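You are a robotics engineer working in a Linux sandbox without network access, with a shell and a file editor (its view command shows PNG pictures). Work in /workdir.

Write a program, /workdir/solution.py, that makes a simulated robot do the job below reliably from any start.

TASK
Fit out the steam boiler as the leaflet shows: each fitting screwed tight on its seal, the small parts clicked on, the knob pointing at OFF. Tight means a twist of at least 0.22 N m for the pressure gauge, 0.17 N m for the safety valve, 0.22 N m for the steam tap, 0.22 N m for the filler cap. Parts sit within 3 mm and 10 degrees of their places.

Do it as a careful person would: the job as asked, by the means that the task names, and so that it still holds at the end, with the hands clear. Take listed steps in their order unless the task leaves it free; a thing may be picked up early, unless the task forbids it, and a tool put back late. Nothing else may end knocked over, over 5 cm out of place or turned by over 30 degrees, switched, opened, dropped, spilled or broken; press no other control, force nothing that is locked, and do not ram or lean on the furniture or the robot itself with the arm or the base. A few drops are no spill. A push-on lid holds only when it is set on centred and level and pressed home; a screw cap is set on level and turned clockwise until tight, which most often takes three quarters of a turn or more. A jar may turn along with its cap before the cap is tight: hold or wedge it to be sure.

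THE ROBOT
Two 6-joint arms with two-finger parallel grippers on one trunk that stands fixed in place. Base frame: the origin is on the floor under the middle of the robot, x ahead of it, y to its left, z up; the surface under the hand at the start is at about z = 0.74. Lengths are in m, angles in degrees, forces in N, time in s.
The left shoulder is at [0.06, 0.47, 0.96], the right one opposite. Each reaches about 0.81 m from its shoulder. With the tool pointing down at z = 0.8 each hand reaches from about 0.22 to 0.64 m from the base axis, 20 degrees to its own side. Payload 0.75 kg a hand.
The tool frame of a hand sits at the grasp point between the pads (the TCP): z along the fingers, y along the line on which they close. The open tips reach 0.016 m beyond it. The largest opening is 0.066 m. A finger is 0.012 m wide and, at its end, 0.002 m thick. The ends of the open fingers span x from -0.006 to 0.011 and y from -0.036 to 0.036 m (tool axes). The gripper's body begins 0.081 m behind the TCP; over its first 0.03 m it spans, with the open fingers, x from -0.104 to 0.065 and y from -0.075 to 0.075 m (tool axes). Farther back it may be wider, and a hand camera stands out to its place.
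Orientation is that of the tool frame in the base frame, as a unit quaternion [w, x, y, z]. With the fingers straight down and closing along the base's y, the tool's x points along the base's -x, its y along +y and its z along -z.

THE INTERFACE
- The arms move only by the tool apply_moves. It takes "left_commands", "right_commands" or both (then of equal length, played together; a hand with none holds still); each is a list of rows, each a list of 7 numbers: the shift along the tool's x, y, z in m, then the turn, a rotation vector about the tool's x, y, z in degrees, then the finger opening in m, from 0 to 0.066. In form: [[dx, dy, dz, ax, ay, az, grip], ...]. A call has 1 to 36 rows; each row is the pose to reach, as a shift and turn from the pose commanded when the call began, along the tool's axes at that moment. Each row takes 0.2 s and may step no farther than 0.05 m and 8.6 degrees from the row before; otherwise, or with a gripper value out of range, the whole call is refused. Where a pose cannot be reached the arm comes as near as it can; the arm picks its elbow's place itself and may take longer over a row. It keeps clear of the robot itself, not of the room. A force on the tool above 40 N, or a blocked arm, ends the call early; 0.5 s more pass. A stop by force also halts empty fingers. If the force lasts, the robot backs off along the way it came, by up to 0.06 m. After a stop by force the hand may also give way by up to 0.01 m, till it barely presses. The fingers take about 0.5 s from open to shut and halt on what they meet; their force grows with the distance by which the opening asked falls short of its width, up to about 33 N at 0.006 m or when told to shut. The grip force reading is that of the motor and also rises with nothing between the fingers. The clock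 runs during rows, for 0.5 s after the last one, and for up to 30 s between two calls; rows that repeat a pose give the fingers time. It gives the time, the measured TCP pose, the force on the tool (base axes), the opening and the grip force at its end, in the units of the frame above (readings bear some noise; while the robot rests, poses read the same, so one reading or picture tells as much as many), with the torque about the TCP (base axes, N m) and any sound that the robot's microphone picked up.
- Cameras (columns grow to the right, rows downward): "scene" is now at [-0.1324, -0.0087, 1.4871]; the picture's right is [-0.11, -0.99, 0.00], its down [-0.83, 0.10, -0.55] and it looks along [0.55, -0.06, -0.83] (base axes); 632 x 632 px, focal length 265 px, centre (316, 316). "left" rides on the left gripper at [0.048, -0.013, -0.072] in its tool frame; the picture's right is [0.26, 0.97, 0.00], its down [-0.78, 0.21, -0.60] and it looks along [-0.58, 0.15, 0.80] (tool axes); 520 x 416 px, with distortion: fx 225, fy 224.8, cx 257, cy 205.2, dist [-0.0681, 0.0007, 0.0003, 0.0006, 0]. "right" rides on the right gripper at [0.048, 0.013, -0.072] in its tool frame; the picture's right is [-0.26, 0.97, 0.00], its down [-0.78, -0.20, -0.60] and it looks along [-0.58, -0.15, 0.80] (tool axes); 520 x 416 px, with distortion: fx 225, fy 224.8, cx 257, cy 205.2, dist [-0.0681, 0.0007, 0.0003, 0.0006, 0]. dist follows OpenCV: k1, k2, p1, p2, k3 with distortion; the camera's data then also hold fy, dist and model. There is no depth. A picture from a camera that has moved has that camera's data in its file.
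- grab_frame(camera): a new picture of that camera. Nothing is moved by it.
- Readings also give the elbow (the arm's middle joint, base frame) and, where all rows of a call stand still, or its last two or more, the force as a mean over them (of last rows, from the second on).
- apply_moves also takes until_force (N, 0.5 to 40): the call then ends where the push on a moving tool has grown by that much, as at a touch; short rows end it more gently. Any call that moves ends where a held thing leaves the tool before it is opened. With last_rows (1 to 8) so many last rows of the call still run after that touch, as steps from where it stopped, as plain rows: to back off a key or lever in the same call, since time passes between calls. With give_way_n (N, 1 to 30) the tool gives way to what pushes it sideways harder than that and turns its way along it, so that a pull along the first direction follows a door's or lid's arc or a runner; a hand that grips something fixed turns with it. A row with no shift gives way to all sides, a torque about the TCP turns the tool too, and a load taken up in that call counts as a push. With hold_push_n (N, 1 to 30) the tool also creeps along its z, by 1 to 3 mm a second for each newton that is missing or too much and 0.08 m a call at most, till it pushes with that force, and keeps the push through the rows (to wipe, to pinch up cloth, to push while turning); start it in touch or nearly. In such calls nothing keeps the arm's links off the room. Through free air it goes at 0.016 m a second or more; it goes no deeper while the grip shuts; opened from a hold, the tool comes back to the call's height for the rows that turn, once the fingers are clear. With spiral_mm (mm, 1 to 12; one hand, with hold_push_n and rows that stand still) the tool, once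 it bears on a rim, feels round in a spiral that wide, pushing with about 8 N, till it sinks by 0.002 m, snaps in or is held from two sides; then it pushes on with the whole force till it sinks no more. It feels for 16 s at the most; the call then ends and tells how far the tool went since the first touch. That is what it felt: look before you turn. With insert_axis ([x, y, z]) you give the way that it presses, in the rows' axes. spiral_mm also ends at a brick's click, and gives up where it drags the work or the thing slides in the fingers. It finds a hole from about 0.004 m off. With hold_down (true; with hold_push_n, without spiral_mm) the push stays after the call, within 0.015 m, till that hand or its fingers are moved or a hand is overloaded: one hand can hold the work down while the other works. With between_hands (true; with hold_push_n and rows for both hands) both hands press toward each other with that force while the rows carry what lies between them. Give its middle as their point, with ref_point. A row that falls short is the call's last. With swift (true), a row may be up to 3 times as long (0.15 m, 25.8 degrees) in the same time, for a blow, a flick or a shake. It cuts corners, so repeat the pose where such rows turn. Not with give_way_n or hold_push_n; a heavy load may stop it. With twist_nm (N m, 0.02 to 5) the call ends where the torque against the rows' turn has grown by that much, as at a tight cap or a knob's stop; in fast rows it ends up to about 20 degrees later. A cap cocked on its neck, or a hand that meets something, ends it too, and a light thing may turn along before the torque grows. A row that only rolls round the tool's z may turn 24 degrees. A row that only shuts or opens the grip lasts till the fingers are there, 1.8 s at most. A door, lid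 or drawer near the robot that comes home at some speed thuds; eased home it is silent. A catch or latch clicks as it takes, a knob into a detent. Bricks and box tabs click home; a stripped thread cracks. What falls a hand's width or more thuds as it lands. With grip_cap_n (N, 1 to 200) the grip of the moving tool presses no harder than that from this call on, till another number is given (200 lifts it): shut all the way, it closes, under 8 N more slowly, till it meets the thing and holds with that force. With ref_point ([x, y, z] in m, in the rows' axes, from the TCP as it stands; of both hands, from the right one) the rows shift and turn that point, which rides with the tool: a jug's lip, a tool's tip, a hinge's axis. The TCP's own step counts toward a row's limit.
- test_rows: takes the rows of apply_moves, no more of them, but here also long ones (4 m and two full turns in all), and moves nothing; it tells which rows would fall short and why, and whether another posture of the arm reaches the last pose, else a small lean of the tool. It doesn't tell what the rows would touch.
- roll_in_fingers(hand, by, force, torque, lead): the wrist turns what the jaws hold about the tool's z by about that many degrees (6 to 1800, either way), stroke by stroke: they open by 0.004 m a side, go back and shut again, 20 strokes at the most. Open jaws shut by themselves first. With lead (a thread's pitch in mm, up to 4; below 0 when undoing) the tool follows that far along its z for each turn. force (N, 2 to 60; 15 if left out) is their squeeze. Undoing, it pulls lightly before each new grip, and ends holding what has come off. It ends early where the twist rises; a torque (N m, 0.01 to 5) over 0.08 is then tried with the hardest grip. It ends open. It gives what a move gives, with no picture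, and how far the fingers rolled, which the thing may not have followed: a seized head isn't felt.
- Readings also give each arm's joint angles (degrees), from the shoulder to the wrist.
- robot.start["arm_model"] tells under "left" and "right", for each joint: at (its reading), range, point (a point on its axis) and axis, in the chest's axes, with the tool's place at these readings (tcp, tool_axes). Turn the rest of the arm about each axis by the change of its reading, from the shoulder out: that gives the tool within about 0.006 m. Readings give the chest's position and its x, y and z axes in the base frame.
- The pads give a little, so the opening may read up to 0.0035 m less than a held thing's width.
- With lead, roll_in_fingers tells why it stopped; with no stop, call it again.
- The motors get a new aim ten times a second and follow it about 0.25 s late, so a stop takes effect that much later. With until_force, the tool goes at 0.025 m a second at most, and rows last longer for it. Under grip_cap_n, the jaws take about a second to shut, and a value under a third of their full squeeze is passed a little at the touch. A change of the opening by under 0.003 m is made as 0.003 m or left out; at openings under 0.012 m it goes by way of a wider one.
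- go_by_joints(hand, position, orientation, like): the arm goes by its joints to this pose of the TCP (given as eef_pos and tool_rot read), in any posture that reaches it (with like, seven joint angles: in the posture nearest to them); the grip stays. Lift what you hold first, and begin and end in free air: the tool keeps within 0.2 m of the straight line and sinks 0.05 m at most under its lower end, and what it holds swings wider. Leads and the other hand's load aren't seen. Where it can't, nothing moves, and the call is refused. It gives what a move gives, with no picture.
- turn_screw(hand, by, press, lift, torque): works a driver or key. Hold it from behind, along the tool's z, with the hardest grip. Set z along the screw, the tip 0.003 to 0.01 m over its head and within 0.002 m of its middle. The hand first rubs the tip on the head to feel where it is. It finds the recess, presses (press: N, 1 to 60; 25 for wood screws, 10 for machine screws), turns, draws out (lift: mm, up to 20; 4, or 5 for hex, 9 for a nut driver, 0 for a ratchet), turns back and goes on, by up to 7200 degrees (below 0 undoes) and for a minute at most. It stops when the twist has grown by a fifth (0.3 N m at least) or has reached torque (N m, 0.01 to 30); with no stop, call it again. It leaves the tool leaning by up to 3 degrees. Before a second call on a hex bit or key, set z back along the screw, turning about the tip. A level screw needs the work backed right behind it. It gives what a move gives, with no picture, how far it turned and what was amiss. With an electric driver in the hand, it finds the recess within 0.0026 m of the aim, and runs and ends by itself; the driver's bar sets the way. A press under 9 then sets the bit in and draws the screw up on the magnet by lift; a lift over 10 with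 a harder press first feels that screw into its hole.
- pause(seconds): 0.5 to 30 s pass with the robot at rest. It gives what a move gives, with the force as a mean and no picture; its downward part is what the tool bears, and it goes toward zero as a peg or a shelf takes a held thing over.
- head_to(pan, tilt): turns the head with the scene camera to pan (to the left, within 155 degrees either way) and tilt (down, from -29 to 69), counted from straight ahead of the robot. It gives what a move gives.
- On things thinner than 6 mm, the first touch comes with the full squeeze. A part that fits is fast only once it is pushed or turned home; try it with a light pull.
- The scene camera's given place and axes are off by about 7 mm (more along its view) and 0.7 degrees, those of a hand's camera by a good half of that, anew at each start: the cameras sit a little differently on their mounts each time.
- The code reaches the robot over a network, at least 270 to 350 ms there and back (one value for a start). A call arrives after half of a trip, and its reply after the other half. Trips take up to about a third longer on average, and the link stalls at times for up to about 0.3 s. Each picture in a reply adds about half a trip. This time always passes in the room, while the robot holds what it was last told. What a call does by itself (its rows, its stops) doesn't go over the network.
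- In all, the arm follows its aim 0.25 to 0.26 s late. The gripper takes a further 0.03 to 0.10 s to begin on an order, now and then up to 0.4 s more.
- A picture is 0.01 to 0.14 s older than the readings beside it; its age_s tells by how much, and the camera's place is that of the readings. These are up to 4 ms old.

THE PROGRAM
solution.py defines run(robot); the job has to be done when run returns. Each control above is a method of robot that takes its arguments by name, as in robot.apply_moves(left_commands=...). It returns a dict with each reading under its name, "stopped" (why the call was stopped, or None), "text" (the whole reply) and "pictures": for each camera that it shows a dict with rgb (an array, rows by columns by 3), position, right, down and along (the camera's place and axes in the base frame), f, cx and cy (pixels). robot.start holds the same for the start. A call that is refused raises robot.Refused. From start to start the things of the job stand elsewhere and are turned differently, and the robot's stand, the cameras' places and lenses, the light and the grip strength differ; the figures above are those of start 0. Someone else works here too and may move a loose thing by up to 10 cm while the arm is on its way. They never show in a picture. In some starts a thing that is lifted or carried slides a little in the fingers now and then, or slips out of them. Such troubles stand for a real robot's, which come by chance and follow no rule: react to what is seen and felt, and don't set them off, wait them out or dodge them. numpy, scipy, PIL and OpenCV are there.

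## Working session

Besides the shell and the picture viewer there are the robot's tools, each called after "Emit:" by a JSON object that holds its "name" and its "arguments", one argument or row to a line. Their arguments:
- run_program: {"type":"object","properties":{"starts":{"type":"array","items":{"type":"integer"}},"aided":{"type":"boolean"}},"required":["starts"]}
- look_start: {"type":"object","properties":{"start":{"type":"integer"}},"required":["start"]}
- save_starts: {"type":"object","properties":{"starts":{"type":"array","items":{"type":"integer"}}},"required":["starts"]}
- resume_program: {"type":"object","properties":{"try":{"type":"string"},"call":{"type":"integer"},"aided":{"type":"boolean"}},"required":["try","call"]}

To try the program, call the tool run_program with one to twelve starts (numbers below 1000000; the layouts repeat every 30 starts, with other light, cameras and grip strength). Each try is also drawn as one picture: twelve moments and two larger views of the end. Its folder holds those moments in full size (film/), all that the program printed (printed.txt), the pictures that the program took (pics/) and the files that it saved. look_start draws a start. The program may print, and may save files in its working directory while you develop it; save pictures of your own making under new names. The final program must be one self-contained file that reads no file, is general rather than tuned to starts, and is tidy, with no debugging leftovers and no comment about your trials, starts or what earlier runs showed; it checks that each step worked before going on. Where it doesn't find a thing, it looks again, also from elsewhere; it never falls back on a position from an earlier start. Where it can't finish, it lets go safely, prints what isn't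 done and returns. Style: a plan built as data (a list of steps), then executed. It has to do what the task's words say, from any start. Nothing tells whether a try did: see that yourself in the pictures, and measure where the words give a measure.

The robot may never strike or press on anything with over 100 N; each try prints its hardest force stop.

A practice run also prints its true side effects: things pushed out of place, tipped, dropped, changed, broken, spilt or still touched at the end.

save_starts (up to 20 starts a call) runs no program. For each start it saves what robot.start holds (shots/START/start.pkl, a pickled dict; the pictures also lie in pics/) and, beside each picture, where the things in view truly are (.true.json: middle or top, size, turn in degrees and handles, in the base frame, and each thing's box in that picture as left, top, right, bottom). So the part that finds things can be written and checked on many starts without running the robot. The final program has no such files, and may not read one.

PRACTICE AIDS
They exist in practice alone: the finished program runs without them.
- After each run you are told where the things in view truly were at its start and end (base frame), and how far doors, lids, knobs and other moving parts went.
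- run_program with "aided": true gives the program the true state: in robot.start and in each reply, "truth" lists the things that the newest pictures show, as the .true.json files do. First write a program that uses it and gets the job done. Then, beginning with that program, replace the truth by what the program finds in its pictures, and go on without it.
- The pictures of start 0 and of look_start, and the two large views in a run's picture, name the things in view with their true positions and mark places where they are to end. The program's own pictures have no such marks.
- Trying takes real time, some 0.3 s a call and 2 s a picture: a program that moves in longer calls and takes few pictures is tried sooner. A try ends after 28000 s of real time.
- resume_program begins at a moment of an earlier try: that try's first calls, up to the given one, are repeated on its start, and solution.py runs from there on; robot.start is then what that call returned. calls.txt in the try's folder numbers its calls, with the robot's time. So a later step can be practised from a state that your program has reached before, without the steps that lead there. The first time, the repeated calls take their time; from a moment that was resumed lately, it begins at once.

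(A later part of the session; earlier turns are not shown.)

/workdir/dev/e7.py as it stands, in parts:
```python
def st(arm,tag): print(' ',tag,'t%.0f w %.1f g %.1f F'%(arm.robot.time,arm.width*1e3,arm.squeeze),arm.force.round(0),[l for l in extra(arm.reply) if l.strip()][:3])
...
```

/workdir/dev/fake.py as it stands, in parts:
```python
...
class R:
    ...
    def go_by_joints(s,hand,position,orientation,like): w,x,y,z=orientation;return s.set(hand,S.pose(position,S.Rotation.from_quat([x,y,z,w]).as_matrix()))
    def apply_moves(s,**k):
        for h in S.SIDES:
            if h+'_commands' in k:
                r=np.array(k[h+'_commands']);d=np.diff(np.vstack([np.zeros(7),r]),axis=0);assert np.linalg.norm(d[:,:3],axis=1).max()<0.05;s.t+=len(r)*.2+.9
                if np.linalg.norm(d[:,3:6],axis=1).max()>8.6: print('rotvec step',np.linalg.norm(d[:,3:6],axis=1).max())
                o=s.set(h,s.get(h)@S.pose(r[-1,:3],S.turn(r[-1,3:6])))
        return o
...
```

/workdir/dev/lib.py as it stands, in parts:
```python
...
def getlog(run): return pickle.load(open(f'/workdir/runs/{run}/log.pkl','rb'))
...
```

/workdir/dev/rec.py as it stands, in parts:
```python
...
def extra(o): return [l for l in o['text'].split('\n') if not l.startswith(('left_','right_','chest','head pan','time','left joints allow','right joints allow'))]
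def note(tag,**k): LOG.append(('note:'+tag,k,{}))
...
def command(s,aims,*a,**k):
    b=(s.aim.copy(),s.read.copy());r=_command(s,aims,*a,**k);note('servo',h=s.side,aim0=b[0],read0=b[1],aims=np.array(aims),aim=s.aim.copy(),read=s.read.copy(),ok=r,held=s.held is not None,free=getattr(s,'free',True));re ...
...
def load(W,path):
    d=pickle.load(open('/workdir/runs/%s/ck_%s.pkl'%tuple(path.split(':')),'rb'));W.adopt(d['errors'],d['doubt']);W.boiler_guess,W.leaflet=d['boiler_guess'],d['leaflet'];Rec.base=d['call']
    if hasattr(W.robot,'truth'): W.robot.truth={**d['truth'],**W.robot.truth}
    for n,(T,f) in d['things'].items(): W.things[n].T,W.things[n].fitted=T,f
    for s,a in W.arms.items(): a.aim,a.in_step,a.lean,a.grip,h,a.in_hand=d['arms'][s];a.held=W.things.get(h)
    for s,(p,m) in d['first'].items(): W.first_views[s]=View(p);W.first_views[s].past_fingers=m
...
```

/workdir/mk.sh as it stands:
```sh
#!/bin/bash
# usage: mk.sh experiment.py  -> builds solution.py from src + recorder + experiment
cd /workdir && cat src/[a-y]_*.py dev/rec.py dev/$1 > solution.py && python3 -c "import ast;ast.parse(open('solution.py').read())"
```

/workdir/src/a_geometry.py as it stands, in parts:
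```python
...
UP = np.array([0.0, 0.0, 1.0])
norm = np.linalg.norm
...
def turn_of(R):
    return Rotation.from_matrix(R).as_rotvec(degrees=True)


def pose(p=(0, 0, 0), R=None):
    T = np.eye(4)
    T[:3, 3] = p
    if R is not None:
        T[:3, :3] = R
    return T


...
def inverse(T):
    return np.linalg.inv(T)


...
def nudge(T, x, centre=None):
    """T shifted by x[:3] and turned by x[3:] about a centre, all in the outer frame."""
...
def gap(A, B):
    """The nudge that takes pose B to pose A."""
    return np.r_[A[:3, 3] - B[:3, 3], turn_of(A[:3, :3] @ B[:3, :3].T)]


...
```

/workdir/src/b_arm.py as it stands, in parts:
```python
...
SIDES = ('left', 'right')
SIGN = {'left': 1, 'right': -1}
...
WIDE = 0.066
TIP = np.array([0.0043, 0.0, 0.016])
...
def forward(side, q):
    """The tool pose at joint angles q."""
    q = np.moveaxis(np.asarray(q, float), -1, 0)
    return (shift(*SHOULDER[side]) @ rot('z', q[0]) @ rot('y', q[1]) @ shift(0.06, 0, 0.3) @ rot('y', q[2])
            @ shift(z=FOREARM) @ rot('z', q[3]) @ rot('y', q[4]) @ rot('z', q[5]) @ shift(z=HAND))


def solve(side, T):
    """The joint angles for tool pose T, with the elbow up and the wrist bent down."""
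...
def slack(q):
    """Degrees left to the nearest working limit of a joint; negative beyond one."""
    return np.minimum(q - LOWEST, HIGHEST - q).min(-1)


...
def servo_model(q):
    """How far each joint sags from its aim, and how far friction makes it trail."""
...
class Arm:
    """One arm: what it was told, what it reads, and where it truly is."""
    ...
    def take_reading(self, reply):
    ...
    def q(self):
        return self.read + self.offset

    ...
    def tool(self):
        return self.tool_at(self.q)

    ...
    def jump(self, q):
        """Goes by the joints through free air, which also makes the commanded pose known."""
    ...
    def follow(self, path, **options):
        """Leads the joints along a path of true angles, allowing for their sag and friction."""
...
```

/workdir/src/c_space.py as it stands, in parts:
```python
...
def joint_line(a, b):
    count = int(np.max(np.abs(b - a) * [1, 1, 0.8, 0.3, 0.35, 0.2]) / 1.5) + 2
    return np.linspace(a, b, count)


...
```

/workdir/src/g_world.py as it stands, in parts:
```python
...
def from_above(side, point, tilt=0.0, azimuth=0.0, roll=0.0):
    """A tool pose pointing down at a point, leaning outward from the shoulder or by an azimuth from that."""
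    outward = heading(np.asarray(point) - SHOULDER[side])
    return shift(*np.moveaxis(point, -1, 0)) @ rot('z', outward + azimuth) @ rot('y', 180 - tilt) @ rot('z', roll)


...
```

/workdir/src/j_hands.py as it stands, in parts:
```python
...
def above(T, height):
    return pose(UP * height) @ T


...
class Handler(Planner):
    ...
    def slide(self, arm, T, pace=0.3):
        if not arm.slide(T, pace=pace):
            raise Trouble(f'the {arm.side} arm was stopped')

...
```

View /workdir/runs/013_start0/film.png

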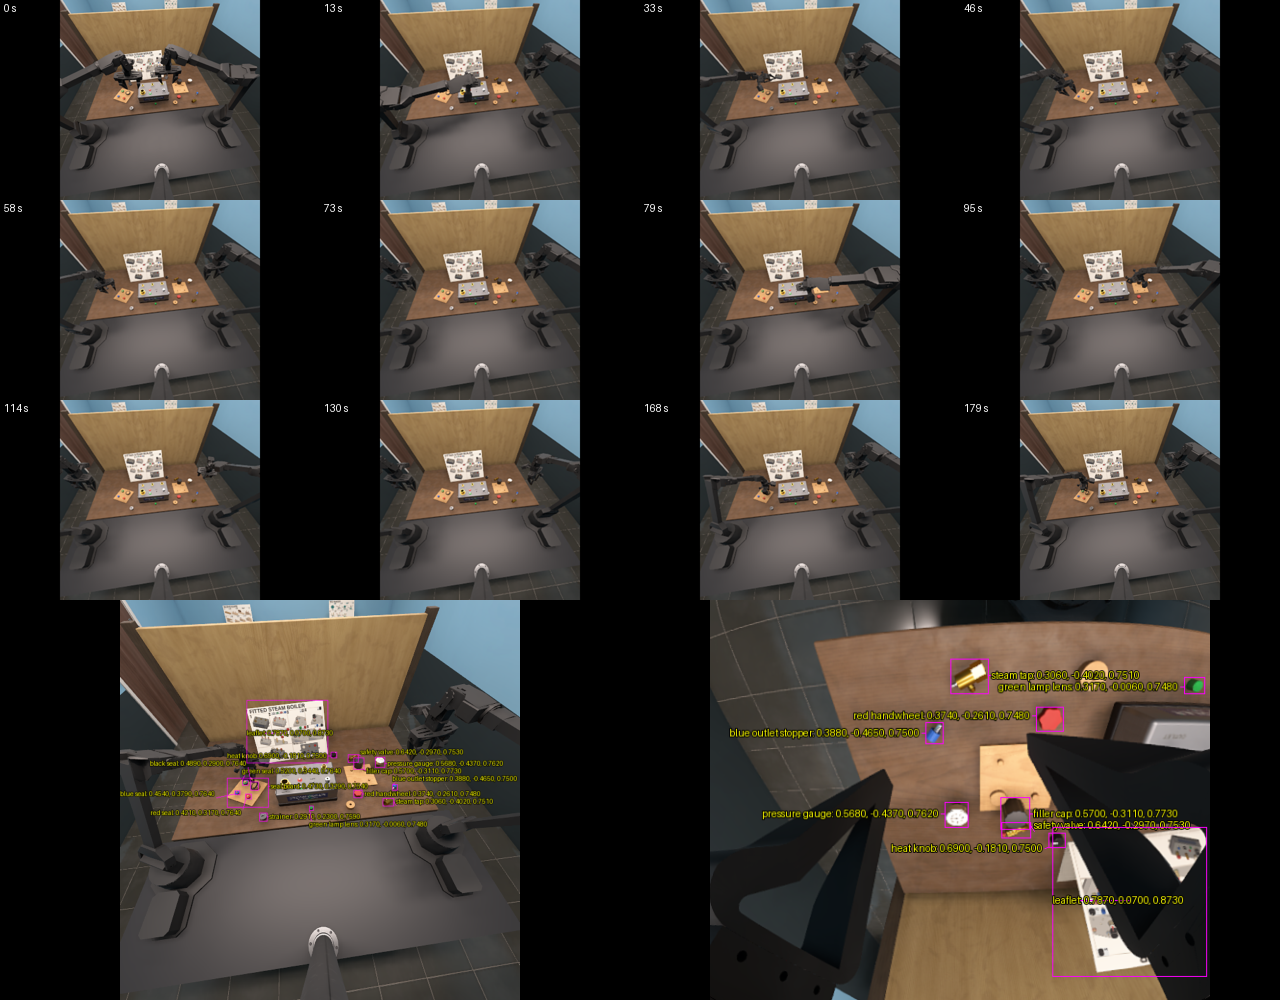

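```bash
cd /workdir/dev; cat > sv.py <<'EOF'
from lib import *
LOG=getlog(sys.argv[1]);S=[k for n,k,o in LOG if n=='note:servo'][-int(sys.argv[2]):]
for k in S:
    sag,fr=servo_model(k['read'])
    print('daim',(k['aim']-k['aim0']).round(2),'dread',(k['read']-k['read0']).round(2),'lead',(k['aim']+sag-k['read']).round(2))
print(k['read'],fr)
EOF
python3 sv.py 013_start0 12; cat e5.py | head -30; grep -n "servo" t1[2-5].py | head
```

```text
daim [ 12.87 -59.7   41.4  -43.44  33.85 -33.94] dread [ 13.02 -58.47  40.   -42.91  33.31 -32.94] lead [ 0.04 -1.05  0.94 -0.22  0.26 -0.44]
daim [-12.61  55.52 -21.67   0.11 -33.49  67.45] dread [-12.94  53.84 -20.93   0.32 -33.11  67.19] lead [-0.18  1.79 -0.31  0.1  -0.18  0.2 ]
daim [-0.07  3.5   0.01 -0.01 -3.49 -0.02] dread [-0.13  3.69  0.18  0.04 -3.55  0.05] lead [-0.11  1.62 -0.51  0.05 -0.12  0.13]
daim [ 0.05  1.6  -0.23  0.02 -1.61 -0.23] dread [-0.02  1.8  -0.09  0.25 -1.42 -0.12] lead [-0.05  1.44 -0.66 -0.17 -0.3   0.02]
daim [ 0.02 -0.15 -0.14 -0.23 -0.2  -0.14] dread [-0.01  0.14 -0.17 -0.05 -0.08 -0.3 ] lead [-0.02  1.15 -0.63 -0.35 -0.43  0.18]
daim [-0.   -0.2  -0.19 -0.03  0.15  0.15] dread [-0.02 -0.03 -0.25 -0.02 -0.08 -0.01] lead [ 0.    0.99 -0.57 -0.36 -0.2   0.34]
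daim [ 0.05 -0.02 -0.12 -0.07  0.84  0.21] dread [-0.03  0.01 -0.38 -0.29  0.71  0.38] lead [ 0.07  0.95 -0.32 -0.14 -0.07  0.18]
daim [ 0.18 -0.02  0.9   0.13 -0.19 -0.03] dread [ 0.04  0.01  0.5   0.01 -0.15  0.13] lead [ 0.21  0.91  0.08 -0.02 -0.11  0.02]
daim [ 0.14 -0.03 -0.62  0.06  0.12 -0.16] dread [ 0.3  -0.04  0.13 -0.14 -0.05 -0.1 ] lead [ 0.05  0.93 -0.68  0.17  0.06 -0.04]
daim [-0.32 -0.16 -0.14  0.3  -0.66 -0.1 ] dread [-0.05  0.03 -0.19  0.11 -0.25  0.04] lead [-0.21  0.74 -0.63  0.37 -0.34 -0.18]
daim [0. 0. 0. 0. 0. 0.] dread [-0.18 -0.05  0.05  0.57 -0.43 -0.29] lead [-0.03  0.79 -0.68 -0.21  0.08  0.11]
daim [ 0.04 -3.6  -0.26 -0.15  5.27  0.18] dread [ 0.01 -4.27 -1.16 -0.35  5.35  0.29] lead [0.   1.44 0.26 0.   0.   0.  ]
[-23.37  33.15  89.56  -2.33  56.08  66.13] [0.1  1.16 0.47 0.2  0.2  0.2 ]
def down(side,p,tilt,az,roll):
    return pose(p)@rot('z',heading(np.array(p)-SHOULDER[side])+az)@rot('y',180-tilt)@rot('z',roll)
def main(robot):
    A={s:Arm(robot,s) for s in SIDES}
    for s in SIDES: A[s].jump(solve(s,down(s,[0.30,0.42*SIGN[s],1.06],0,0,0)))
    a=A['right'];q0=solve('right',down('right',[0.48,-0.12,0.97],25,0,0));a.command([q0])
    def rows(tag,dq,n,wait,**k):
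        aims=np.vstack([np.linspace(a.aim,a.aim+dq,n+1)[1:]]+[a.aim+dq]*wait);st=inverse(forward('right',a.aim))@forward('right',aims)
        r0=a.read.copy();o=robot.apply_moves(right_commands=np.c_[st[:,:3,3],turn_of(st[:,:3,:3]),[WIDE]*len(st)].tolist(),**k);a.take_reading(o);a.aim=a.aim+dq
        note('x',tag_=tag,aim=a.aim.copy(),read=a.read.copy(),dq=dq,t=o['time'])
    u=np.array([1,-1,1,1,1,1.])
    for tag,step,n,wait,k in (('zero',0,1,1,{}),('0.03',.03,1,0,{}),('0.1',.1,1,0,{}),('0.1w',.1,1,3,{}),('0.3',.3,1,0,{}),('0.3n5',.3,5,0,{}),('0.3w',.3,1,4,{}),('0.3uf',.3,1,0,{'until_force':30}),('0.3tw',.3,1,0,{'twist_nm':4}),('1',1.,1,0,{}),('1n8',1.,8,2,{})):
        a.command([q0-u*8]);a.command([q0-u*4],pace=.3)
        for i in range(10): rows(tag,u*step,n,wait,**k)
    for j in range(6):
        a.command([q0-u*4]);a.command([q0],pace=.3)
        for i in range(8): rows('only%d'%j,u*0.3*np.eye(6)[j],1,0)
```

```bash
cd /workdir/dev; cat > t21.py <<'EOF'
from lib import *
LOG=getlog('011_start0');X=[k for n,k,o in LOG if n=='note:x']
for tag in ('zero','0.03','0.1w','0.3w','0.3uf','only0'):
    x=[k for k in X if k['tag_']==tag];L=np.array([k['aim']+servo_model(k['read'])[0]-k['read'] for k in x]);print(tag,'dt',np.diff([k['t'] for k in x]).mean().round(2))
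    print((L.T*100).round().astype(int))
EOF
python3 t21.py; python3 - <<'EOF'
import pickle
L=pickle.load(open('/workdir/runs/013_start0/log.pkl','rb'))
print([o for n,k,o in L if n=='apply_moves'][-2]['text'])
EOF
```

```text
zero dt 1.28
[[   4    4    4    4    4    4    4    4    4    4]
 [-111 -111 -111 -111 -111 -111 -111 -111 -111 -111]
 [  46   46   46   46   46   46   46   46   46   46]
 [  32   32   32   32   32   32   32   32   32   32]
 [  10   10   10   10   10   10   10   10   10   10]
 [ -18  -18  -18  -18  -18  -18  -18  -18  -18  -18]]
0.03 dt 1.08
[[  -3   -1   -4   -1    5    0   -1    1    4    4]
 [-128 -129 -124 -127 -110 -116 -105 -107 -110  -84]
 [  74   74   68   71   35   45   33   31   34    1]
 [  21   25   24   27   20   24   38   38   41   31]
 [ -18  -14  -23  -20  -20  -21   -8  -13  -10    5]
 [ -32  -30  -20  -17   -7   -1  -19  -19  -16   -7]]
0.1w dt 1.68
[[  10    2   11   16    0    2    4    0    8   -3]
 [-101  -98  -93 -102 -104 -107 -116 -112 -107 -109]
 [  39   34   15   31   26   29   38   48   41   43]
 [  -3   24   -4    1   12   12   16   33   19   38]
 [   3   -1   19   11   29  -31  -18  -23  -16   -9]
 [  -4   -9   -9   10   -7    9    3   -3  -11  -15]]
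0.3w dt 1.88
[[   5   12   16    2   23   10   -1    7   -1   -7]
 [ -91  -94  -84 -111 -108  -85  -90 -107 -107 -125]
 [  17    8   -7   27   63    7    7   28   42   48]
 [  24   17    1   -3  -30  -17   34   -5   33   51]
 [   8   37   60  -38  -22   13   37    6   30  -34]
 [ -17    7   19    5   39   33    1   34  -36  -32]]
0.3uf dt 1.08
[[  15   13   20    4   16   14   11    0    7   16]
 [-117 -110 -119  -90 -104 -112  -88 -112 -111 -103]
 [  43   42   62   17   59   77   39   56   62   54]
 [  19   20  -12   19   22   11   16   36   22   -4]
 [  23   30    5   17  -35  -51  -44  -49  -24  -13]
 [  10    7   31   10   34   48   -7  -16    0   31]]
only0 dt 1.07
[[  -7    2   -3   12    0  -11    3   -2]
 [-136 -131 -129 -125 -122 -117 -110 -111]
 [ 118  105   88   79   75   64   51   52]
 [  55   22   28  -15   -6   20    6   17]
 [ -61  -40  -38  -31  -40  -37  -28  -29]
 [ -37  -28  -45  -15  -34  -61  -34  -52]]
time: 175.7
left_eef_pos: [0.4892, 0.2787, 0.7766]
left_tool_rot: [0.014, 0.694, 0.719, -0.009]
left_contact_force: [-6.8, 4.4, 3.0]
left_mean force: [-7.7, 3.85, 2.19]
left_ft_torque: [0.18, 0.35, -0.04]
left_gripper_width: 0.0511
left_grasp_force: 3.7
left_joint angles: [23.4, 37.6, 0.0, 90.6, 2.0, 50.7, -65.9]
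left_elbow: [0.2711, 0.3789, 1.161]
right_eef_pos: [0.3027, -0.4173, 1.062]
right_tool_rot: [0.003, -0.131, 0.991, 0.007]
right_contact_force: [12.3, 0.8, 3.7]
right_mean force: [11.0, 1.13, 3.32]
right_ft_torque: [0.23, -0.41, 0.04]
right_gripper_width: 0.0661
right_grasp_force: 0.1
right_joint angles: [11.6, -21.2, 0.0, 111.1, 0.8, 89.7, -3.5]
right_elbow: [0.008, -0.4811, 1.261]
left joints allow a turn about the tool's z of: [110.0, -240.0]
chest position: [-0.0001, 0.0002, 0.9599]
chest axes: [[1.0, 0.0, 0.0], [0.0, 1.0, 0.0], [0.0, 0.0, 1.0]]
head pan, tilt: [-6.6, 56.4]
```

```bash
cd /workdir; cat > dev/e8.py <<'EOF'
def main(robot):
    A={s:Arm(robot,s) for s in SIDES}
    for s in SIDES: A[s].jump(solve(s,from_above(s,np.array([0.30,0.42*SIGN[s],1.06]))))
    a=A['right'];T0=from_above('right',np.array([0.48,-0.12,0.95]),20);q0=solve('right',T0);a.command([q0]);qu=solve('right',above(T0,0.04))
    def gj(q):
        T=forward('right',q);x,y,z,w=Rotation.from_matrix(T[:3,:3]).as_quat()
        a.take_reading(robot.go_by_joints(hand='right',position=T[:3,3].tolist(),orientation=[w,x,y,z],like=np.insert(q,2,0).tolist()));a.aim=q
    def rows(q,n,wait=0,grip=WIDE,**k):
        aims=np.vstack([np.linspace(a.aim,q,n+1)[1:]]+[q]*wait);st=inverse(forward('right',a.aim))@forward('right',aims)
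        a.take_reading(robot.apply_moves(right_commands=np.round(np.c_[st[:,:3,3],turn_of(st[:,:3,:3]),[grip]*len(st)],9).tolist(),**k));a.aim=q
    def rec(tag): note('x',tag_=tag,aim=a.aim.copy(),read=a.read.copy(),t=robot.time,text=extra(a.reply))
    down=(T0[:3,:3].T@-UP).tolist()
    for tag,f in (('jump',lambda:gj(q0)),('r1',lambda:rows(q0,1)),('r4',lambda:rows(q0,4)),('r16',lambda:rows(q0,16)),('r4w8',lambda:rows(q0,4,8)),('uf',lambda:rows(q0,4,until_force=30)),('swift',lambda:rows(q0,4,swift=True))):
        for i in range(12): (gj(qu) if tag=='jump' else rows(qu,2));f();rec(tag)
    rows(qu,2);rows(q0,4);rec('grip')
    for i in range(12): rows(q0,1,grip=(0.03,WIDE)[i%2]);rec('grip')
    rows(qu,2);rows(q0,4);rec('gripcap')
    for i in range(12): rows(q0,2,grip=(0.03,WIDE)[i%2],grip_cap_n=10);rec('gripcap')
    rows(qu,2);rows(q0,4);rec('still')
    for i in range(6): rows(q0,10);rec('still')
    for i in range(10):
        gj(qu);rows(q0,4);rec('push0');rows(q0,5,hold_push_n=3,insert_axis=down);rec('push1')
    gj(qu);rows(q0,4);rec('sjump')
    for i in range(12): gj(solve('right',above(T0,-0.002*(i+1))));rec('sjump')
    gj(qu);rows(q0,4);rec('srow')
    for i in range(12): rows(solve('right',above(T0,-0.002*(i+1))),1);rec('srow')
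EOF
./mk.sh e8.py
```

```text
(no output)
```

Emit:
{"name": "run_program", "arguments": {
  "starts": [0]
}}

```text
start 0: the program ran to its end; ended at 448 s after 265 calls; force stops 0; side effects: none; picture: runs/014_start0/film.png
truly, at the start (base frame, m): blue seal middle [0.454, 0.379, 0.764], turned -118.0 degrees; red seal middle [0.421, 0.317, 0.764], turned -118.0 degrees; green seal middle [0.52, 0.344, 0.764], turned -118.0 degrees; black seal middle [0.487, 0.282, 0.764], turned -118.0 degrees; strainer middle [0.291, 0.23, 0.759], turned 105.0 degrees; pressure gauge middle [0.568, -0.437, 0.762], turned 49.0 degrees; safety valve middle [0.642, -0.297, 0.753], turned 118.0 degrees; steam tap middle [0.306, -0.402, 0.751], turned 27.0 degrees; filler cap middle [0.57, -0.311, 0.773], turned 96.0 degrees; red handwheel middle [0.374, -0.261, 0.748], turned -95.0 degrees; green lamp lens middle [0.317, -0.006, 0.748], turned -40.0 degrees; heat knob middle [0.69, -0.181, 0.75], turned -176.0 degrees; blue outlet stopper middle [0.388, -0.465, 0.75], turned -123.0 degrees; stopper stand middle [0.305, -0.205, 0.75], turned -90.0 degrees; seal board middle [0.473, 0.329, 0.754], turned -118.0 degrees
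truly, at the end (base frame, m): blue seal middle [0.454, 0.379, 0.764], turned -118.0 degrees; red seal middle [0.421, 0.317, 0.764], turned -118.0 degrees; green seal middle [0.52, 0.344, 0.764], turned -118.0 degrees; black seal middle [0.487, 0.282, 0.764], turned -118.0 degrees; strainer middle [0.291, 0.23, 0.759], turned 105.0 degrees; pressure gauge middle [0.568, -0.437, 0.762], turned 49.0 degrees; safety valve middle [0.642, -0.297, 0.753], turned 118.0 degrees; steam tap middle [0.306, -0.402, 0.751], turned 27.0 degrees; filler cap middle [0.57, -0.311, 0.773], turned 96.0 degrees; red handwheel middle [0.374, -0.261, 0.748], turned -95.0 degrees; green lamp lens middle [0.317, -0.006, 0.748], turned -40.0 degrees; heat knob middle [0.69, -0.181, 0.75], turned -176.0 degrees; blue outlet stopper middle [0.388, -0.465, 0.75], turned -123.0 degrees; fitting board middle [0.5, -0.305, 0.75], turned -90.0 degrees; stopper stand middle [0.305, -0.205, 0.75], turned -90.0 degrees; leaflet middle [0.787, 0.07, 0.873], turned -85.0 degrees
```

```bash
cd /workdir/dev; cat > t22.py <<'EOF'
from lib import *
LOG=getlog('014_start0');X=[k for n,k,o in LOG if n=='note:x']
S=[1e3]*3+[1]*3
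def err(k): return gap(forward('right',k['read'])@pose(TIP),forward('right',k['aim'])@pose(TIP))*S
for tag in ('jump','r1','r4','r16','r4w8','uf','swift','grip','gripcap','still','sjump','srow'):
    x=[k for k in X if k['tag_']==tag];E=np.array([err(k) for k in x]);L=np.array([k['aim']-k['read'] for k in x])
    print('%-7s'%tag,'dt %.1f'%np.diff([k['t'] for k in x]).mean(),'mean',E.mean(0),'sd',E.std(0),'lead',L.mean(0),'sd',L.std(0))
    if tag in('grip','sjump','srow','jump'): print(E[:,:3].T.round(1))
a=[k for k in X if k['tag_']=='push0'];b=[k for k in X if k['tag_']=='push1']
print(np.array([gap(forward('right',y['read'])@pose(TIP),forward('right',x['read'])@pose(TIP))*S for x,y in zip(a,b)]).T.round(1),b[0]['text'],b[0]['t']-a[0]['t'])
EOF
python3 t22.py
```

```text
jump    dt 2.4 mean [-0.51 -1.44 -3.45 -0.51  0.63 -0.01] sd [0.16 0.22 0.37 0.05 0.04 0.06] lead [ 0.1  -0.43  0.22 -0.05 -0.6   0.11] sd [0.02 0.03 0.08 0.05 0.08 0.08]
[[-0.4 -0.4 -0.5 -0.6 -0.6 -0.8 -0.4 -0.8 -0.5 -0.5 -0.5 -0.3]
 [-1.6 -1.6 -1.7 -1.4 -1.5 -1.8 -1.5 -1.5 -1.1 -1.2 -1.2 -1. ]
 [-3.6 -3.5 -3.7 -3.4 -3.6 -4.  -3.3 -3.9 -3.  -3.2 -3.4 -2.6]]
r1      dt 2.3 mean [-1.32 -0.71 -5.73 -0.68  0.82 -0.03] sd [0.68 0.66 1.74 0.14 0.12 0.06] lead [-0.04 -0.68  0.24  0.02 -0.63 -0.08] sd [0.06 0.04 0.26 0.07 0.15 0.13]
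r4      dt 2.9 mean [-1.2  -1.01 -6.22 -0.7   0.85  0.02] sd [0.57 0.38 1.1  0.07 0.09 0.02] lead [ 0.01 -0.7   0.18 -0.02 -0.58  0.03] sd [0.02 0.04 0.23 0.04 0.12 0.04]
r16     dt 5.3 mean [-0.96 -0.82 -5.8  -0.68  0.79  0.03] sd [0.28 0.24 0.5  0.02 0.07 0.01] lead [ 0.   -0.71  0.27  0.   -0.6   0.03] sd [0.02 0.02 0.08 0.03 0.04 0.03]
r4w8    dt 4.6 mean [-1.14 -0.9  -6.08 -0.66  0.81  0.02] sd [0.39 0.41 0.98 0.07 0.08 0.03] lead [ 0.   -0.68  0.17 -0.02 -0.54  0.03] sd [0.03 0.04 0.19 0.04 0.15 0.06]
uf      dt 3.8 mean [-1.16 -1.09 -6.32 -0.7   0.86  0.02] sd [0.43 0.33 0.75 0.03 0.09 0.01] lead [ 0.02 -0.71  0.17 -0.03 -0.57  0.04] sd [0.02 0.04 0.18 0.03 0.11 0.02]
swift   dt 2.9 mean [-1.5  -1.22 -6.73 -0.72  0.88  0.01] sd [0.4  0.35 1.01 0.08 0.07 0.02] lead [ 0.   -0.68  0.06 -0.02 -0.52  0.02] sd [0.02 0.04 0.19 0.04 0.13 0.04]
grip    dt 1.3 mean [-1.03 -1.29 -6.39 -0.67  0.78  0.04] sd [0.01 0.   0.08 0.01 0.03 0.01] lead [ 0.04 -0.66  0.06 -0.01 -0.44  0.08] sd [0.   0.02 0.05 0.01 0.07 0.  ]
[[-1.1 -1.  -1.  -1.  -1.  -1.  -1.  -1.  -1.  -1.  -1.  -1.  -1. ]
 [-1.3 -1.3 -1.3 -1.3 -1.3 -1.3 -1.3 -1.3 -1.3 -1.3 -1.3 -1.3 -1.3]
 [-6.1 -6.3 -6.4 -6.4 -6.4 -6.4 -6.4 -6.4 -6.4 -6.4 -6.4 -6.4 -6.4]]
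gripcap dt 2.4 mean [-2.09 -0.43 -7.94 -0.67  0.83 -0.1 ] sd [0.54 0.45 0.69 0.11 0.09 0.13] lead [-0.13 -0.7  -0.16  0.07 -0.21 -0.26] sd [0.06 0.03 0.17 0.13 0.17 0.17]
still   dt 2.9 mean [-2.18 -0.81 -7.78 -0.73  1.01 -0.09] sd [0.03 0.   0.1  0.   0.   0.  ] lead [-0.07 -0.75 -0.01 -0.03 -0.49 -0.17] sd [0.   0.   0.02 0.   0.02 0.  ]
sjump   dt 1.1 mean [-1.25 -1.1  -6.22 -0.53  0.81 -0.07] sd [0.28 0.23 2.7  0.18 0.23 0.02] lead [ 0.04 -0.61  0.01 -0.12 -0.37  0.  ] sd [0.02 0.31 0.11 0.04 0.06 0.03]
[[-0.7 -1.  -1.4 -1.6 -1.3 -1.3 -1.8 -1.3 -1.4 -1.1 -1.2 -1.  -1.2]
 [-0.7 -1.  -1.3 -1.4 -1.1 -1.4 -1.5 -1.  -1.2 -0.9 -0.9 -0.8 -1.1]
 [-9.7 -9.8 -9.8 -9.3 -7.7 -6.7 -6.3 -4.3 -4.3 -3.4 -2.6 -3.2 -3.5]]
srow    dt 1.1 mean [-1.4  -1.21 -7.62 -0.64  0.95 -0.08] sd [0.3  0.17 3.22 0.22 0.26 0.02] lead [ 0.04 -0.76  0.02 -0.12 -0.39 -0.  ] sd [0.02 0.36 0.11 0.03 0.1  0.05]
[[ -1.7  -1.6  -1.   -0.9  -1.8  -1.8  -1.5  -1.1  -1.   -1.3  -1.4  -1.5  -1.6]
 [ -1.2  -1.2  -1.1  -1.   -1.5  -1.5  -1.2  -1.   -1.1  -1.   -1.2  -1.4  -1.2]
 [-12.9 -11.9 -10.9  -9.4  -9.8  -9.6  -7.5  -6.   -5.4  -4.7  -3.7  -3.3  -3.7]]
[[  0.2  -0.1   0.1   0.2   0.4  -0.1   0.7  -0.1  -0.3  -0.1]
 [ -0.1  -0.2   0.1  -0.1   0.4   0.    0.6   0.   -0.2  -0. ]
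 [-10.5  -8.2  -8.1  -9.2  -7.5  -8.2  -6.7  -8.4  -8.8  -7.9]
 [  0.2   0.4   0.4   0.4   0.6   0.4   0.4   0.4   0.3   0.3]
 [ -0.2  -0.5  -0.6  -0.4  -0.5  -0.5  -0.6  -0.5  -0.5  -0.5]
 [  0.    0.    0.    0.    0.1   0.   -0.    0.    0.    0. ]] [] 1.900000000000034
```

```bash
cd /workdir/dev; cat >> t22.py <<'EOF'
print(np.array([err(k) for k in a]).T.round(1))
for tag in ('gripcap','r4','srow'):
    x=[k for k in X if k['tag_']==tag];print(tag);print((np.array([k['aim']-k['read'] for k in x]).T*100).round().astype(int))
J=[(kw,o) for n,kw,o in LOG if n=='go_by_joints']
for kw,o in J[2:4]+J[26:29]: print(np.array(kw['position'])*1e3,np.array(o['right_eef_pos'])*1e3)
EOF
python3 t22.py | tail -32
```

```text
[[ -1.5  -1.9  -1.3  -0.8  -1.7  -1.3  -2.2  -1.   -1.2  -1. ]
 [ -0.3  -0.8  -0.5  -0.2  -1.1  -0.6  -2.   -0.7  -0.9  -0.7]
 [ -6.2 -10.6  -8.8  -8.4 -11.1 -10.2 -12.9  -9.4 -10.6  -9.9]
 [ -0.6  -0.8  -0.8  -0.7  -0.9  -0.8  -1.   -0.8  -0.8  -0.8]
 [  0.8   1.1   1.1   0.9   1.2   1.1   1.3   1.1   1.1   1.1]
 [ -0.1  -0.1  -0.1  -0.1  -0.1  -0.1  -0.1  -0.1  -0.1  -0.1]]
gripcap
[[ -1  -7  -6 -11 -11 -11  -9 -11 -17 -13 -23 -21 -21]
 [-70 -66 -66 -69 -65 -74 -71 -71 -73 -71 -73 -70 -70]
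 [ 11 -28 -29 -46 -50  -5 -11 -11  -6  -9  -5 -10 -10]
 [  9  -9  21   2   5  -8 -13 -12  30  19  22   9   9]
 [-34 -16 -12  26   2 -19 -27 -27 -32 -27 -40 -33 -33]
 [-15 -26 -36 -34 -35  -4   0  -2 -14 -21 -54 -46 -46]]
r4
[[  0  -1   1  -1  -1   2   2   2  -4   2   4   1]
 [-78 -71 -73 -69 -66 -75 -74 -63 -64 -70 -67 -69]
 [ 34  14  33  46  -3  18  21 -11 -35  28  41  33]
 [ -3  -3  -3   5  -3  -4  -4  -4   6   0  -9   0]
 [-71 -57 -74 -69 -46 -57 -62 -42 -31 -60 -61 -66]
 [  2   1   2   1   0   4   4   3  -6   6  11   5]]
srow
[[   2    1    6    6    4    4    2    4    5    5    6    7    4]
 [-134 -124 -112 -108  -91  -91  -82  -66  -56  -40  -31  -25  -28]
 [   7    7    2   24  -12   -9   16   14    7  -10   -5   -8  -10]
 [ -11   -7  -13  -13  -12  -12   -6  -11   -6  -16  -16  -17  -16]
 [ -45  -43  -24  -51  -32  -36  -58  -47  -39  -23  -36  -40  -35]
 [  -8   -6    1    1   -2   -2   -6   -3   -3    5    6    7    4]]
[ 480. -120.  990.] [ 479.3 -122.2  968.4]
[ 480. -120.  950.] [ 479.8 -121.5  946.4]
[ 480. -120.  990.] [ 478.3 -120.4  966.2]
[ 480. -120.  990.] [ 478.1 -120.8  962.6]
[ 480. -120.  990.] [ 478.4 -120.6  963.4]
```

```bash
cd /workdir/dev; cat > t23.py <<'EOF'
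from lib import *
LOG=getlog('014_start0');C=[(n,k,o) for n,k,o in LOG if not n.startswith('note')]
for i,(n,k,o) in enumerate(C[:-1]):
    if n=='go_by_joints' and C[i+1][0]=='apply_moves' and i>5:
        print((np.array(o['right_eef_pos'])-k['position'])*1e3,np.round(norm(np.array(o['right_eef_pos'])-k['position'])*1e3,1),(np.array(C[i+1][2]['right_eef_pos'])-[.48,-.12,.95])*1e3)
print('rows up');print(np.array([(np.array(o['right_eef_pos'])-[.48,-.12,.99])*1e3 for n,k,o in C if n=='apply_moves' and len(k['right_commands'])==2 and len(k)==1])[::6,2])
LOG=getlog('012_start1');print()
for n,k,o in LOG:
    if n=='go_by_joints': print('jump',k['hand'])
    if n=='note:servo':
        sag,fr=servo_model(k['read']);d=np.sign(k['aims'][-1]-k['aims'][-3]) if len(k['aims'])>2 else 0
        print(k['h'][0],'resid',k['aim']+sag-k['read']-0.85*fr*d,'off',norm(forward(k['h'],k['aim'])[:3,3]-forward(k['h'],k['read'])[:3,3]).round(3),k['ok'])
EOF
python3 t23.py
```

```text
[-0.1 -0.9 -2.6] 2.8 [-0.1 -1.  20.5]
[ -1.7  -0.4 -23.8] 23.9 [-1.3 -0.1 -6.2]
[ -1.9  -0.8 -27.4] 27.5 [ -1.6  -0.6 -10.6]
[ -1.6  -0.6 -26.6] 26.7 [-1.  -0.3 -8.8]
[ -1.7  -0.8 -27.3] 27.4 [-0.5  0.  -8.4]
[ -1.6  -0.7 -27.7] 27.8 [ -1.4  -0.8 -11.1]
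[ -1.4  -0.6 -27.6] 27.6 [ -1.   -0.4 -10.2]
[ -1.5  -0.8 -28.1] 28.2 [ -1.8  -1.7 -12.9]
[ -1.3  -1.  -27.9] 27.9 [-0.7 -0.5 -9.4]
[ -0.9  -0.8 -27.5] 27.5 [ -0.9  -0.7 -10.6]
[ -1.1  -1.  -28. ] 28.0 [-0.7 -0.5 -9.9]
[ -1.6  -1.4 -29.3] 29.4 [-0.4 -0.5 -9.7]
[ -0.8  -0.8 -29.6] 29.6 [ -1.3  -0.9 -12.9]
rows up
[-19.5 -23.  -24.7 -26.1 -25.6 -23.  -24.  -24.2 -24.  -21.4 -24.5 -21.5 -24.4]

jump left
jump right
l resid [ 0.17  0.36  0.04 -0.32 -0.31  0.71] off 0.008 True
l resid [ 0.06 -0.15  0.41  0.84 -0.24 -0.05] off 0.014 True
l resid [ 0.16  0.28  0.04 -0.43 -0.02 -0.07] off 0.01 True
l resid [ 0.08  0.18  0.09 -0.43 -0.04  0.04] off 0.02 True
l resid [-0.1   0.39 -0.43  0.06  0.25 -0.13] off 0.007 True
l resid [-0.15 -0.01  0.36  0.19 -0.4  -0.54] off 0.003 True
l resid [ 0.24  0.14 -0.03 -0.22  0.07 -0.06] off 0.019 True
l resid [-0.09  0.82 -1.18  0.1   0.56  0.06] off 0.01 True
l resid [-0.03  0.44  0.13  0.51 -0.23 -0.2 ] off 0.004 True
l resid [ 0.03 -0.18  0.62 -0.01 -0.69  0.27] off 0.009 True
l resid [-0.03 -0.1  -0.02 -0.11  0.2  -0.26] off 0.01 True
r resid [ 0.12  0.42 -0.46 -0.2   0.09 -0.04] off 0.01 True
r resid [-0.03  0.18 -0.03  0.35 -0.24  0.02] off 0.011 True
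r resid [ 0.12 -0.16  0.59  0.02 -0.53  0.06] off 0.023 True
r resid [-0.12  0.5  -0.42  0.53  0.44  0.16] off 0.011 True
r resid [-0.08 -0.36  0.71  0.49 -0.23  0.09] off 0.026 True
r resid [ 0.2   0.12 -0.01 -0.34 -0.22  0.41] off 0.012 True
r resid [-0.01  0.15  0.09 -0.3  -0.15 -0.03] off 0.01 True
r resid [-0.04 -0.29  0.04  0.13  0.23  0.28] off 0.006 True
r resid [ 0.12  0.28 -0.36 -0.48  0.07 -0.15] off 0.012 True
r resid [ 0.03  0.12 -0.28 -0.11 -0.29  0.34] off 0.035 True
```

```bash
cd /workdir; cat > dev/e9.py <<'EOF'
def main(robot):
    A={s:Arm(robot,s) for s in SIDES}
    for s in SIDES: A[s].jump(solve(s,from_above(s,np.array([0.30,0.42*SIGN[s],1.06]))))
    a=A['right'];rng=np.random.default_rng(1);P=pose(TIP)
    def rows(q,n,grip=WIDE,**k):
        aims=np.linspace(a.aim,q,n+1)[1:];st=inverse(forward('right',a.aim))@forward('right',aims);b=a.aim.copy(),a.read.copy()
        a.take_reading(robot.apply_moves(right_commands=np.round(np.c_[st[:,:3,3],turn_of(st[:,:3,:3]),np.broadcast_to(grip,n)],9).tolist(),**k));a.aim=q
        note('step',aim0=b[0],read0=b[1],aim=q.copy(),read=a.read.copy(),n=n,k=k)
    def rec(tag,T): note('x',tag_=tag,e=gap(a.tool@P,T@P),aim=a.aim.copy(),read=a.read.copy())
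    for i in range(8):
        while True:
            T=from_above('right',np.array([rng.uniform(.35,.58),rng.uniform(-.4,0),.93]),rng.uniform(0,50),rng.uniform(-40,40),rng.uniform(-150,150))
            if slack(solve('right',T))>3 and slack(solve('right',above(T,.05)))>0: break
        for n in (1,3):
            a.follow(joint_line(a.q,solve('right',above(T,.05))));a.slide(above(T,.02),pace=.12);rec('n%d'%n,above(T,.02))
            for h in np.arange(.018,.005,-.002):
                e=gap(above(T,h)@P,a.tool@P);e[2]=-0.002;e[:2]*=.7;e[3:]*=.5
                rows(solve('right',nudge(forward('right',a.aim)@P,e)@inverse(P)),n);rec('n%d'%n,above(T,h))
            rows(solve('right',above(forward('right',a.aim),-.01)),5);rec('n%d'%n,above(T,-.004))
        for tag,n,g,k in(('g1',1,.03,{}),('g4',4,[.04,.05,.06,.066],{}),('c1',1,.03,{'grip_cap_n':10}),('c1b',1,.066,{}),('c1c',1,.03,{}),('off',1,.066,{'grip_cap_n':200})):
            T1=a.tool;rows(a.aim,n,g,**k);rec(tag,T1)
EOF
./mk.sh e9.py; cat > dev/t24.py <<'EOF'
from lib import *
LOG=getlog(sys.argv[1]);X=[k for n,k,o in LOG if n=='note:x'];S=np.array([1e3]*3+[1]*3)
for tag in('n1','n3'):
    E=np.array([k['e']*S for k in X if k['tag_']==tag]).reshape(8,-1,6);print(tag);print(np.c_[norm(E[...,:2],axis=2),E[:,[0,-2,-1],2],norm(E[:,[0,-2],3:],axis=2)].round(1))
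for tag in('g1','g4','c1','c1b','c1c','off'): print(tag,np.array([norm(k['e'][:3]*1e3) for k in X if k['tag_']==tag]).round(1))
EOF
```

```text
(no output)
```

Emit:
{"name": "run_program", "arguments": {
  "starts": [0]
}}

```text
start 0: the program ran to its end; ended at 362 s after 212 calls; force stops 0; side effects: none; picture: runs/015_start0/film.png
truly, at the start (base frame, m): blue seal middle [0.454, 0.379, 0.764], turned -118.0 degrees; red seal middle [0.421, 0.317, 0.764], turned -118.0 degrees; green seal middle [0.52, 0.344, 0.764], turned -118.0 degrees; black seal middle [0.487, 0.282, 0.764], turned -118.0 degrees; strainer middle [0.291, 0.23, 0.759], turned 105.0 degrees; pressure gauge middle [0.568, -0.437, 0.762], turned 49.0 degrees; safety valve middle [0.642, -0.297, 0.753], turned 118.0 degrees; steam tap middle [0.306, -0.402, 0.751], turned 27.0 degrees; filler cap middle [0.57, -0.311, 0.773], turned 96.0 degrees; red handwheel middle [0.374, -0.261, 0.748], turned -95.0 degrees; green lamp lens middle [0.317, -0.006, 0.748], turned -40.0 degrees; heat knob middle [0.69, -0.181, 0.75], turned -176.0 degrees; blue outlet stopper middle [0.388, -0.465, 0.75], turned -123.0 degrees; stopper stand middle [0.305, -0.205, 0.75], turned -90.0 degrees; seal board middle [0.473, 0.329, 0.754], turned -118.0 degrees
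truly, at the end (base frame, m): blue seal middle [0.454, 0.379, 0.764], turned -118.0 degrees; red seal middle [0.421, 0.317, 0.764], turned -118.0 degrees; green seal middle [0.52, 0.344, 0.764], turned -118.0 degrees; black seal middle [0.487, 0.282, 0.764], turned -118.0 degrees; strainer middle [0.291, 0.23, 0.759], turned 105.0 degrees; pressure gauge middle [0.568, -0.437, 0.762], turned 49.0 degrees; safety valve middle [0.642, -0.297, 0.753], turned 118.0 degrees; steam tap middle [0.306, -0.402, 0.751], turned 27.0 degrees; filler cap middle [0.57, -0.311, 0.773], turned 96.0 degrees; red handwheel middle [0.374, -0.261, 0.748], turned -95.0 degrees; green lamp lens middle [0.317, -0.006, 0.748], turned -40.0 degrees; heat knob middle [0.69, -0.181, 0.75], turned -176.0 degrees; blue outlet stopper middle [0.388, -0.465, 0.75], turned -123.0 degrees; fitting board middle [0.5, -0.305, 0.75], turned -90.0 degrees; stopper stand middle [0.305, -0.205, 0.75], turned -90.0 degrees; seal board middle [0.473, 0.329, 0.754], turned -118.0 degrees
```

```bash
cd /workdir/dev; python3 t24.py 015_start0
```

```text
n1
[[ 0.6  1.1  1.3  1.4  0.6  0.2  0.8  0.8  1.1  1.7  0.7  1.4  0.4  0.4]
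 [ 0.6  1.8  0.9  0.8  1.   1.   0.8  0.6  1.   2.3  1.9  0.8  0.3  0.2]
 [ 1.7  1.   0.7  0.6  0.5  1.2  0.7  0.8  0.7  1.1  0.9  0.8  0.3  0.2]
 [ 0.3  0.6  0.8  1.6  1.4  0.9  0.6  0.7  0.8 -0.2 -2.  -1.1  0.6  0.3]
 [ 0.3  0.5  0.4  0.3  0.2  1.   1.3  0.6  0.9  1.4  1.9  0.9  0.3  0.3]
 [ 0.4  0.6  0.1  0.3  0.6  0.6  0.9  0.8  1.1  1.5  1.7  1.1  0.2  0.4]
 [ 0.7  1.   1.2  1.2  1.3  0.7  0.7  0.5  0.7  2.2  0.   0.8  0.2  0.3]
 [ 2.6  2.4  2.9  1.5  0.6  1.5  1.3  0.9  0.9  2.1  1.8  2.1  0.3  0.1]]
n3
[[ 1.   0.5  0.6  0.9  0.8  0.5  0.8  1.5  0.5  0.1 -1.6  0.2  0.3  0.4]
 [ 0.8  1.2  0.9  0.6  0.4  0.4  0.9  0.6  0.5  2.6  1.8  1.2  0.4  0.2]
 [ 0.7  0.8  0.4  0.6  0.1  0.3  1.5  0.9  1.2  0.8  1.3  1.6  0.4  0.4]
 [ 0.7  0.3  0.8  0.1  0.6  1.1  1.1  0.5  0.7  1.8  1.   1.6  0.3  0.2]
 [ 0.4  1.2  0.4  0.7  1.1  0.5  1.   1.8  1.8  1.8  1.5  0.8  0.4  0.4]
 [ 1.3  1.1  0.9  0.2  0.3  0.5  0.6  0.3  0.5  2.9  1.8  1.2  0.3  0.1]
 [ 1.7  2.2  1.2  2.1  0.9  0.3  0.2  0.6  0.1  3.1  0.2  1.6  0.1  0.3]
 [ 1.4  1.2  0.6  1.   0.3  1.3  1.2  0.3  0.3  1.7  0.6  1.5  0.3  0.2]]
g1 [1.8 1.8 0.9 0.9 0.6 1.5 0.6 0.6]
g4 [1.7 1.5 2.  1.9 0.  1.  0.  2.2]
c1 [0.6 0.1 1.7 0.8 0.  0.5 0.  0.8]
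c1b [0.  0.  0.5 0.2 0.  0.3 0.  1.1]
c1c [0.  0.1 0.5 0.4 0.  0.9 0.  1.1]
off [0.  0.  1.1 1.  0.  1.3 0.  0. ]
```

```bash
cd /workdir/dev; cat > t25.py <<'EOF'
from lib import *
LOG=getlog('015_start0');X=[k for n,k,o in LOG if n=='note:step'];T=[o['time'] for (n,k,o),(n2,_,_) in zip(LOG,LOG[1:]) if n2=='note:step']
for p in (0,3,4,5):
    x=X[p*22:p*22+22];print('q',x[0]['read'].round())
    print((np.array([k['aim']+servo_model(k['read'])[0]-k['read'] for k in x]).T*100).round().astype(int))
    print(np.diff(T[p*22:p*22+22]).round(1))
EOF
python3 t25.py
```

```text
q [  46.   28.   74.    2.   58. -147.]
[[ -7  -8 -17 -10  -8  -5  -6 -10  10  18  23  29  21   6  -6  -1  -2  -4  -6  -6  -6  -6]
 [111 119 104 101 105 113 119 125 112 120 126 121  99  94 103 100 103 105 104 104 104 104]
 [ -7  33  29  41  30  44  41  46  30  26  30  47  75  83  56  91  57  18  20  20  20  20]
 [ 16 -14  11   1  -2  13  34  56 -41 -60 -50 -54 -35 -12  16   2  13  14   7   7   7   7]
 [ -6 -54  -8 -19 -10 -34 -28 -36 -13 -20 -29 -41 -63 -81 -83 -91 -66 -21 -16 -16 -16 -16]
 [ -8  16  -9  17  31   3 -38 -53  38  63  27  22  16 -11 -37 -25 -30   3  -7  -7  -7  -7]]
[1.1 1.2 1.1 1.1 1.1 1.1 1.8 5.8 1.5 1.5 1.5 1.4 1.5 1.5 1.9 1.2 1.7 3.1 1.3 3.3 1.2]
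q [15. 18. 90. 21. 56. 84.]
[[-14  -1   9  16  14   9   3   5  11   8   8   4   6  -2 -11  -7 -12  -5 -10  -7  -3  -4]
 [119 128 135 118 118 107  95 128 114 130 130 136 104  97 106 104 108  97 105 106 104 101]
 [ 27   5  11  34  39  42  31 -10  13  19   1 -16  -7   5  26  47  26   7  -3  -5  -7   0]
 [ 20  -1  15  21  39  32  30  26  -5  31  21  29  -3  -1  24  55  38  33  20  19  18 -12]
 [-36 -22 -17 -31 -27 -42 -27  12  -5 -13  14  22   0 -17 -41 -56 -31  -3   8   9   8  -1]
 [-62  28  18  13   3 -17 -24 -21  39  -6 -23 -28  13  25  -5 -49 -29 -35 -22 -18  -6  -2]]
[1.  1.1 1.1 1.  1.1 1.1 1.8 5.6 1.5 1.5 1.4 1.5 1.5 1.4 1.9 1.3 1.9 3.  1.3 3.  1.3]
q [  9.   1. 117.  24.  37. -11.]
[[ -35  -21  -10   -5   -8   -1    3    6  -10   -4    0   10   -3  -10  -13  -13  -15  -15  -15  -15  -15  -15]
 [  90   98   87   81   96  100  102   87   96   94   97   96   93  111  102   93   98   98   98   98   98   98]
 [  28   27   33   44   27   26   31   38   17   29   38   38   45   15   23   18   -3   -3   -3   -3   -3   -3]
 [  78   52   34   28   69   54   11   24    9   -3   32   41   76  100   30   24   12   12   12   12   12   12]
 [  -6  -25  -43  -58  -26    1  -24  -54  -13  -35  -49  -49  -38  -15  -33  -21    7    7    7    7    7    7]
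 [ -71  -35  -31  -30  -60  -42  -16  -29   -9   14  -16  -34  -68 -114  -27  -19  -16  -16  -16  -16  -16  -16]]
[1.2 1.  1.1 1.1 1.  1.2 1.8 5.5 1.4 1.5 1.5 1.5 1.5 1.4 2.  1.2 1.9 3.1 1.3 3.1 1.2]
q [  10.   16.   95.   -3.   43. -126.]
[[ 23  17  16  13   7   3   0  -8  -5  -9 -14 -12 -16 -17 -16 -13 -14 -12  -3  -7  -7  -8]
 [111 109 106 111  97 109 123 117 119 119 116 126 129 129 127 113 100  95  94  95  89  88]
 [ 48  59  63  46  51  43  27  32   1  18   7   5  -2   9   1  13  10   8   1  -3   9   5]
 [-26  -9 -10  -7   2  -5 -14   0  30  22  37  21  20  12   7  -5   5  14 -28 -19  16 -28]
 [-53 -67 -66 -60 -75 -44 -16 -31 -26 -23 -11 -14  -8 -11   4  -4  -4 -13  -3  11 -14 -17]
 [ 58  44  49  -3  19  19  36   9 -31 -10 -32   4  12   1   2  13  -6 -20   4   5  10  25]]
[1.1 1.  1.1 1.  1.1 1.1 1.9 5.6 1.4 1.5 1.5 1.5 1.4 1.5 1.9 1.2 1.9 3.2 1.3 3.1 1.3]
```

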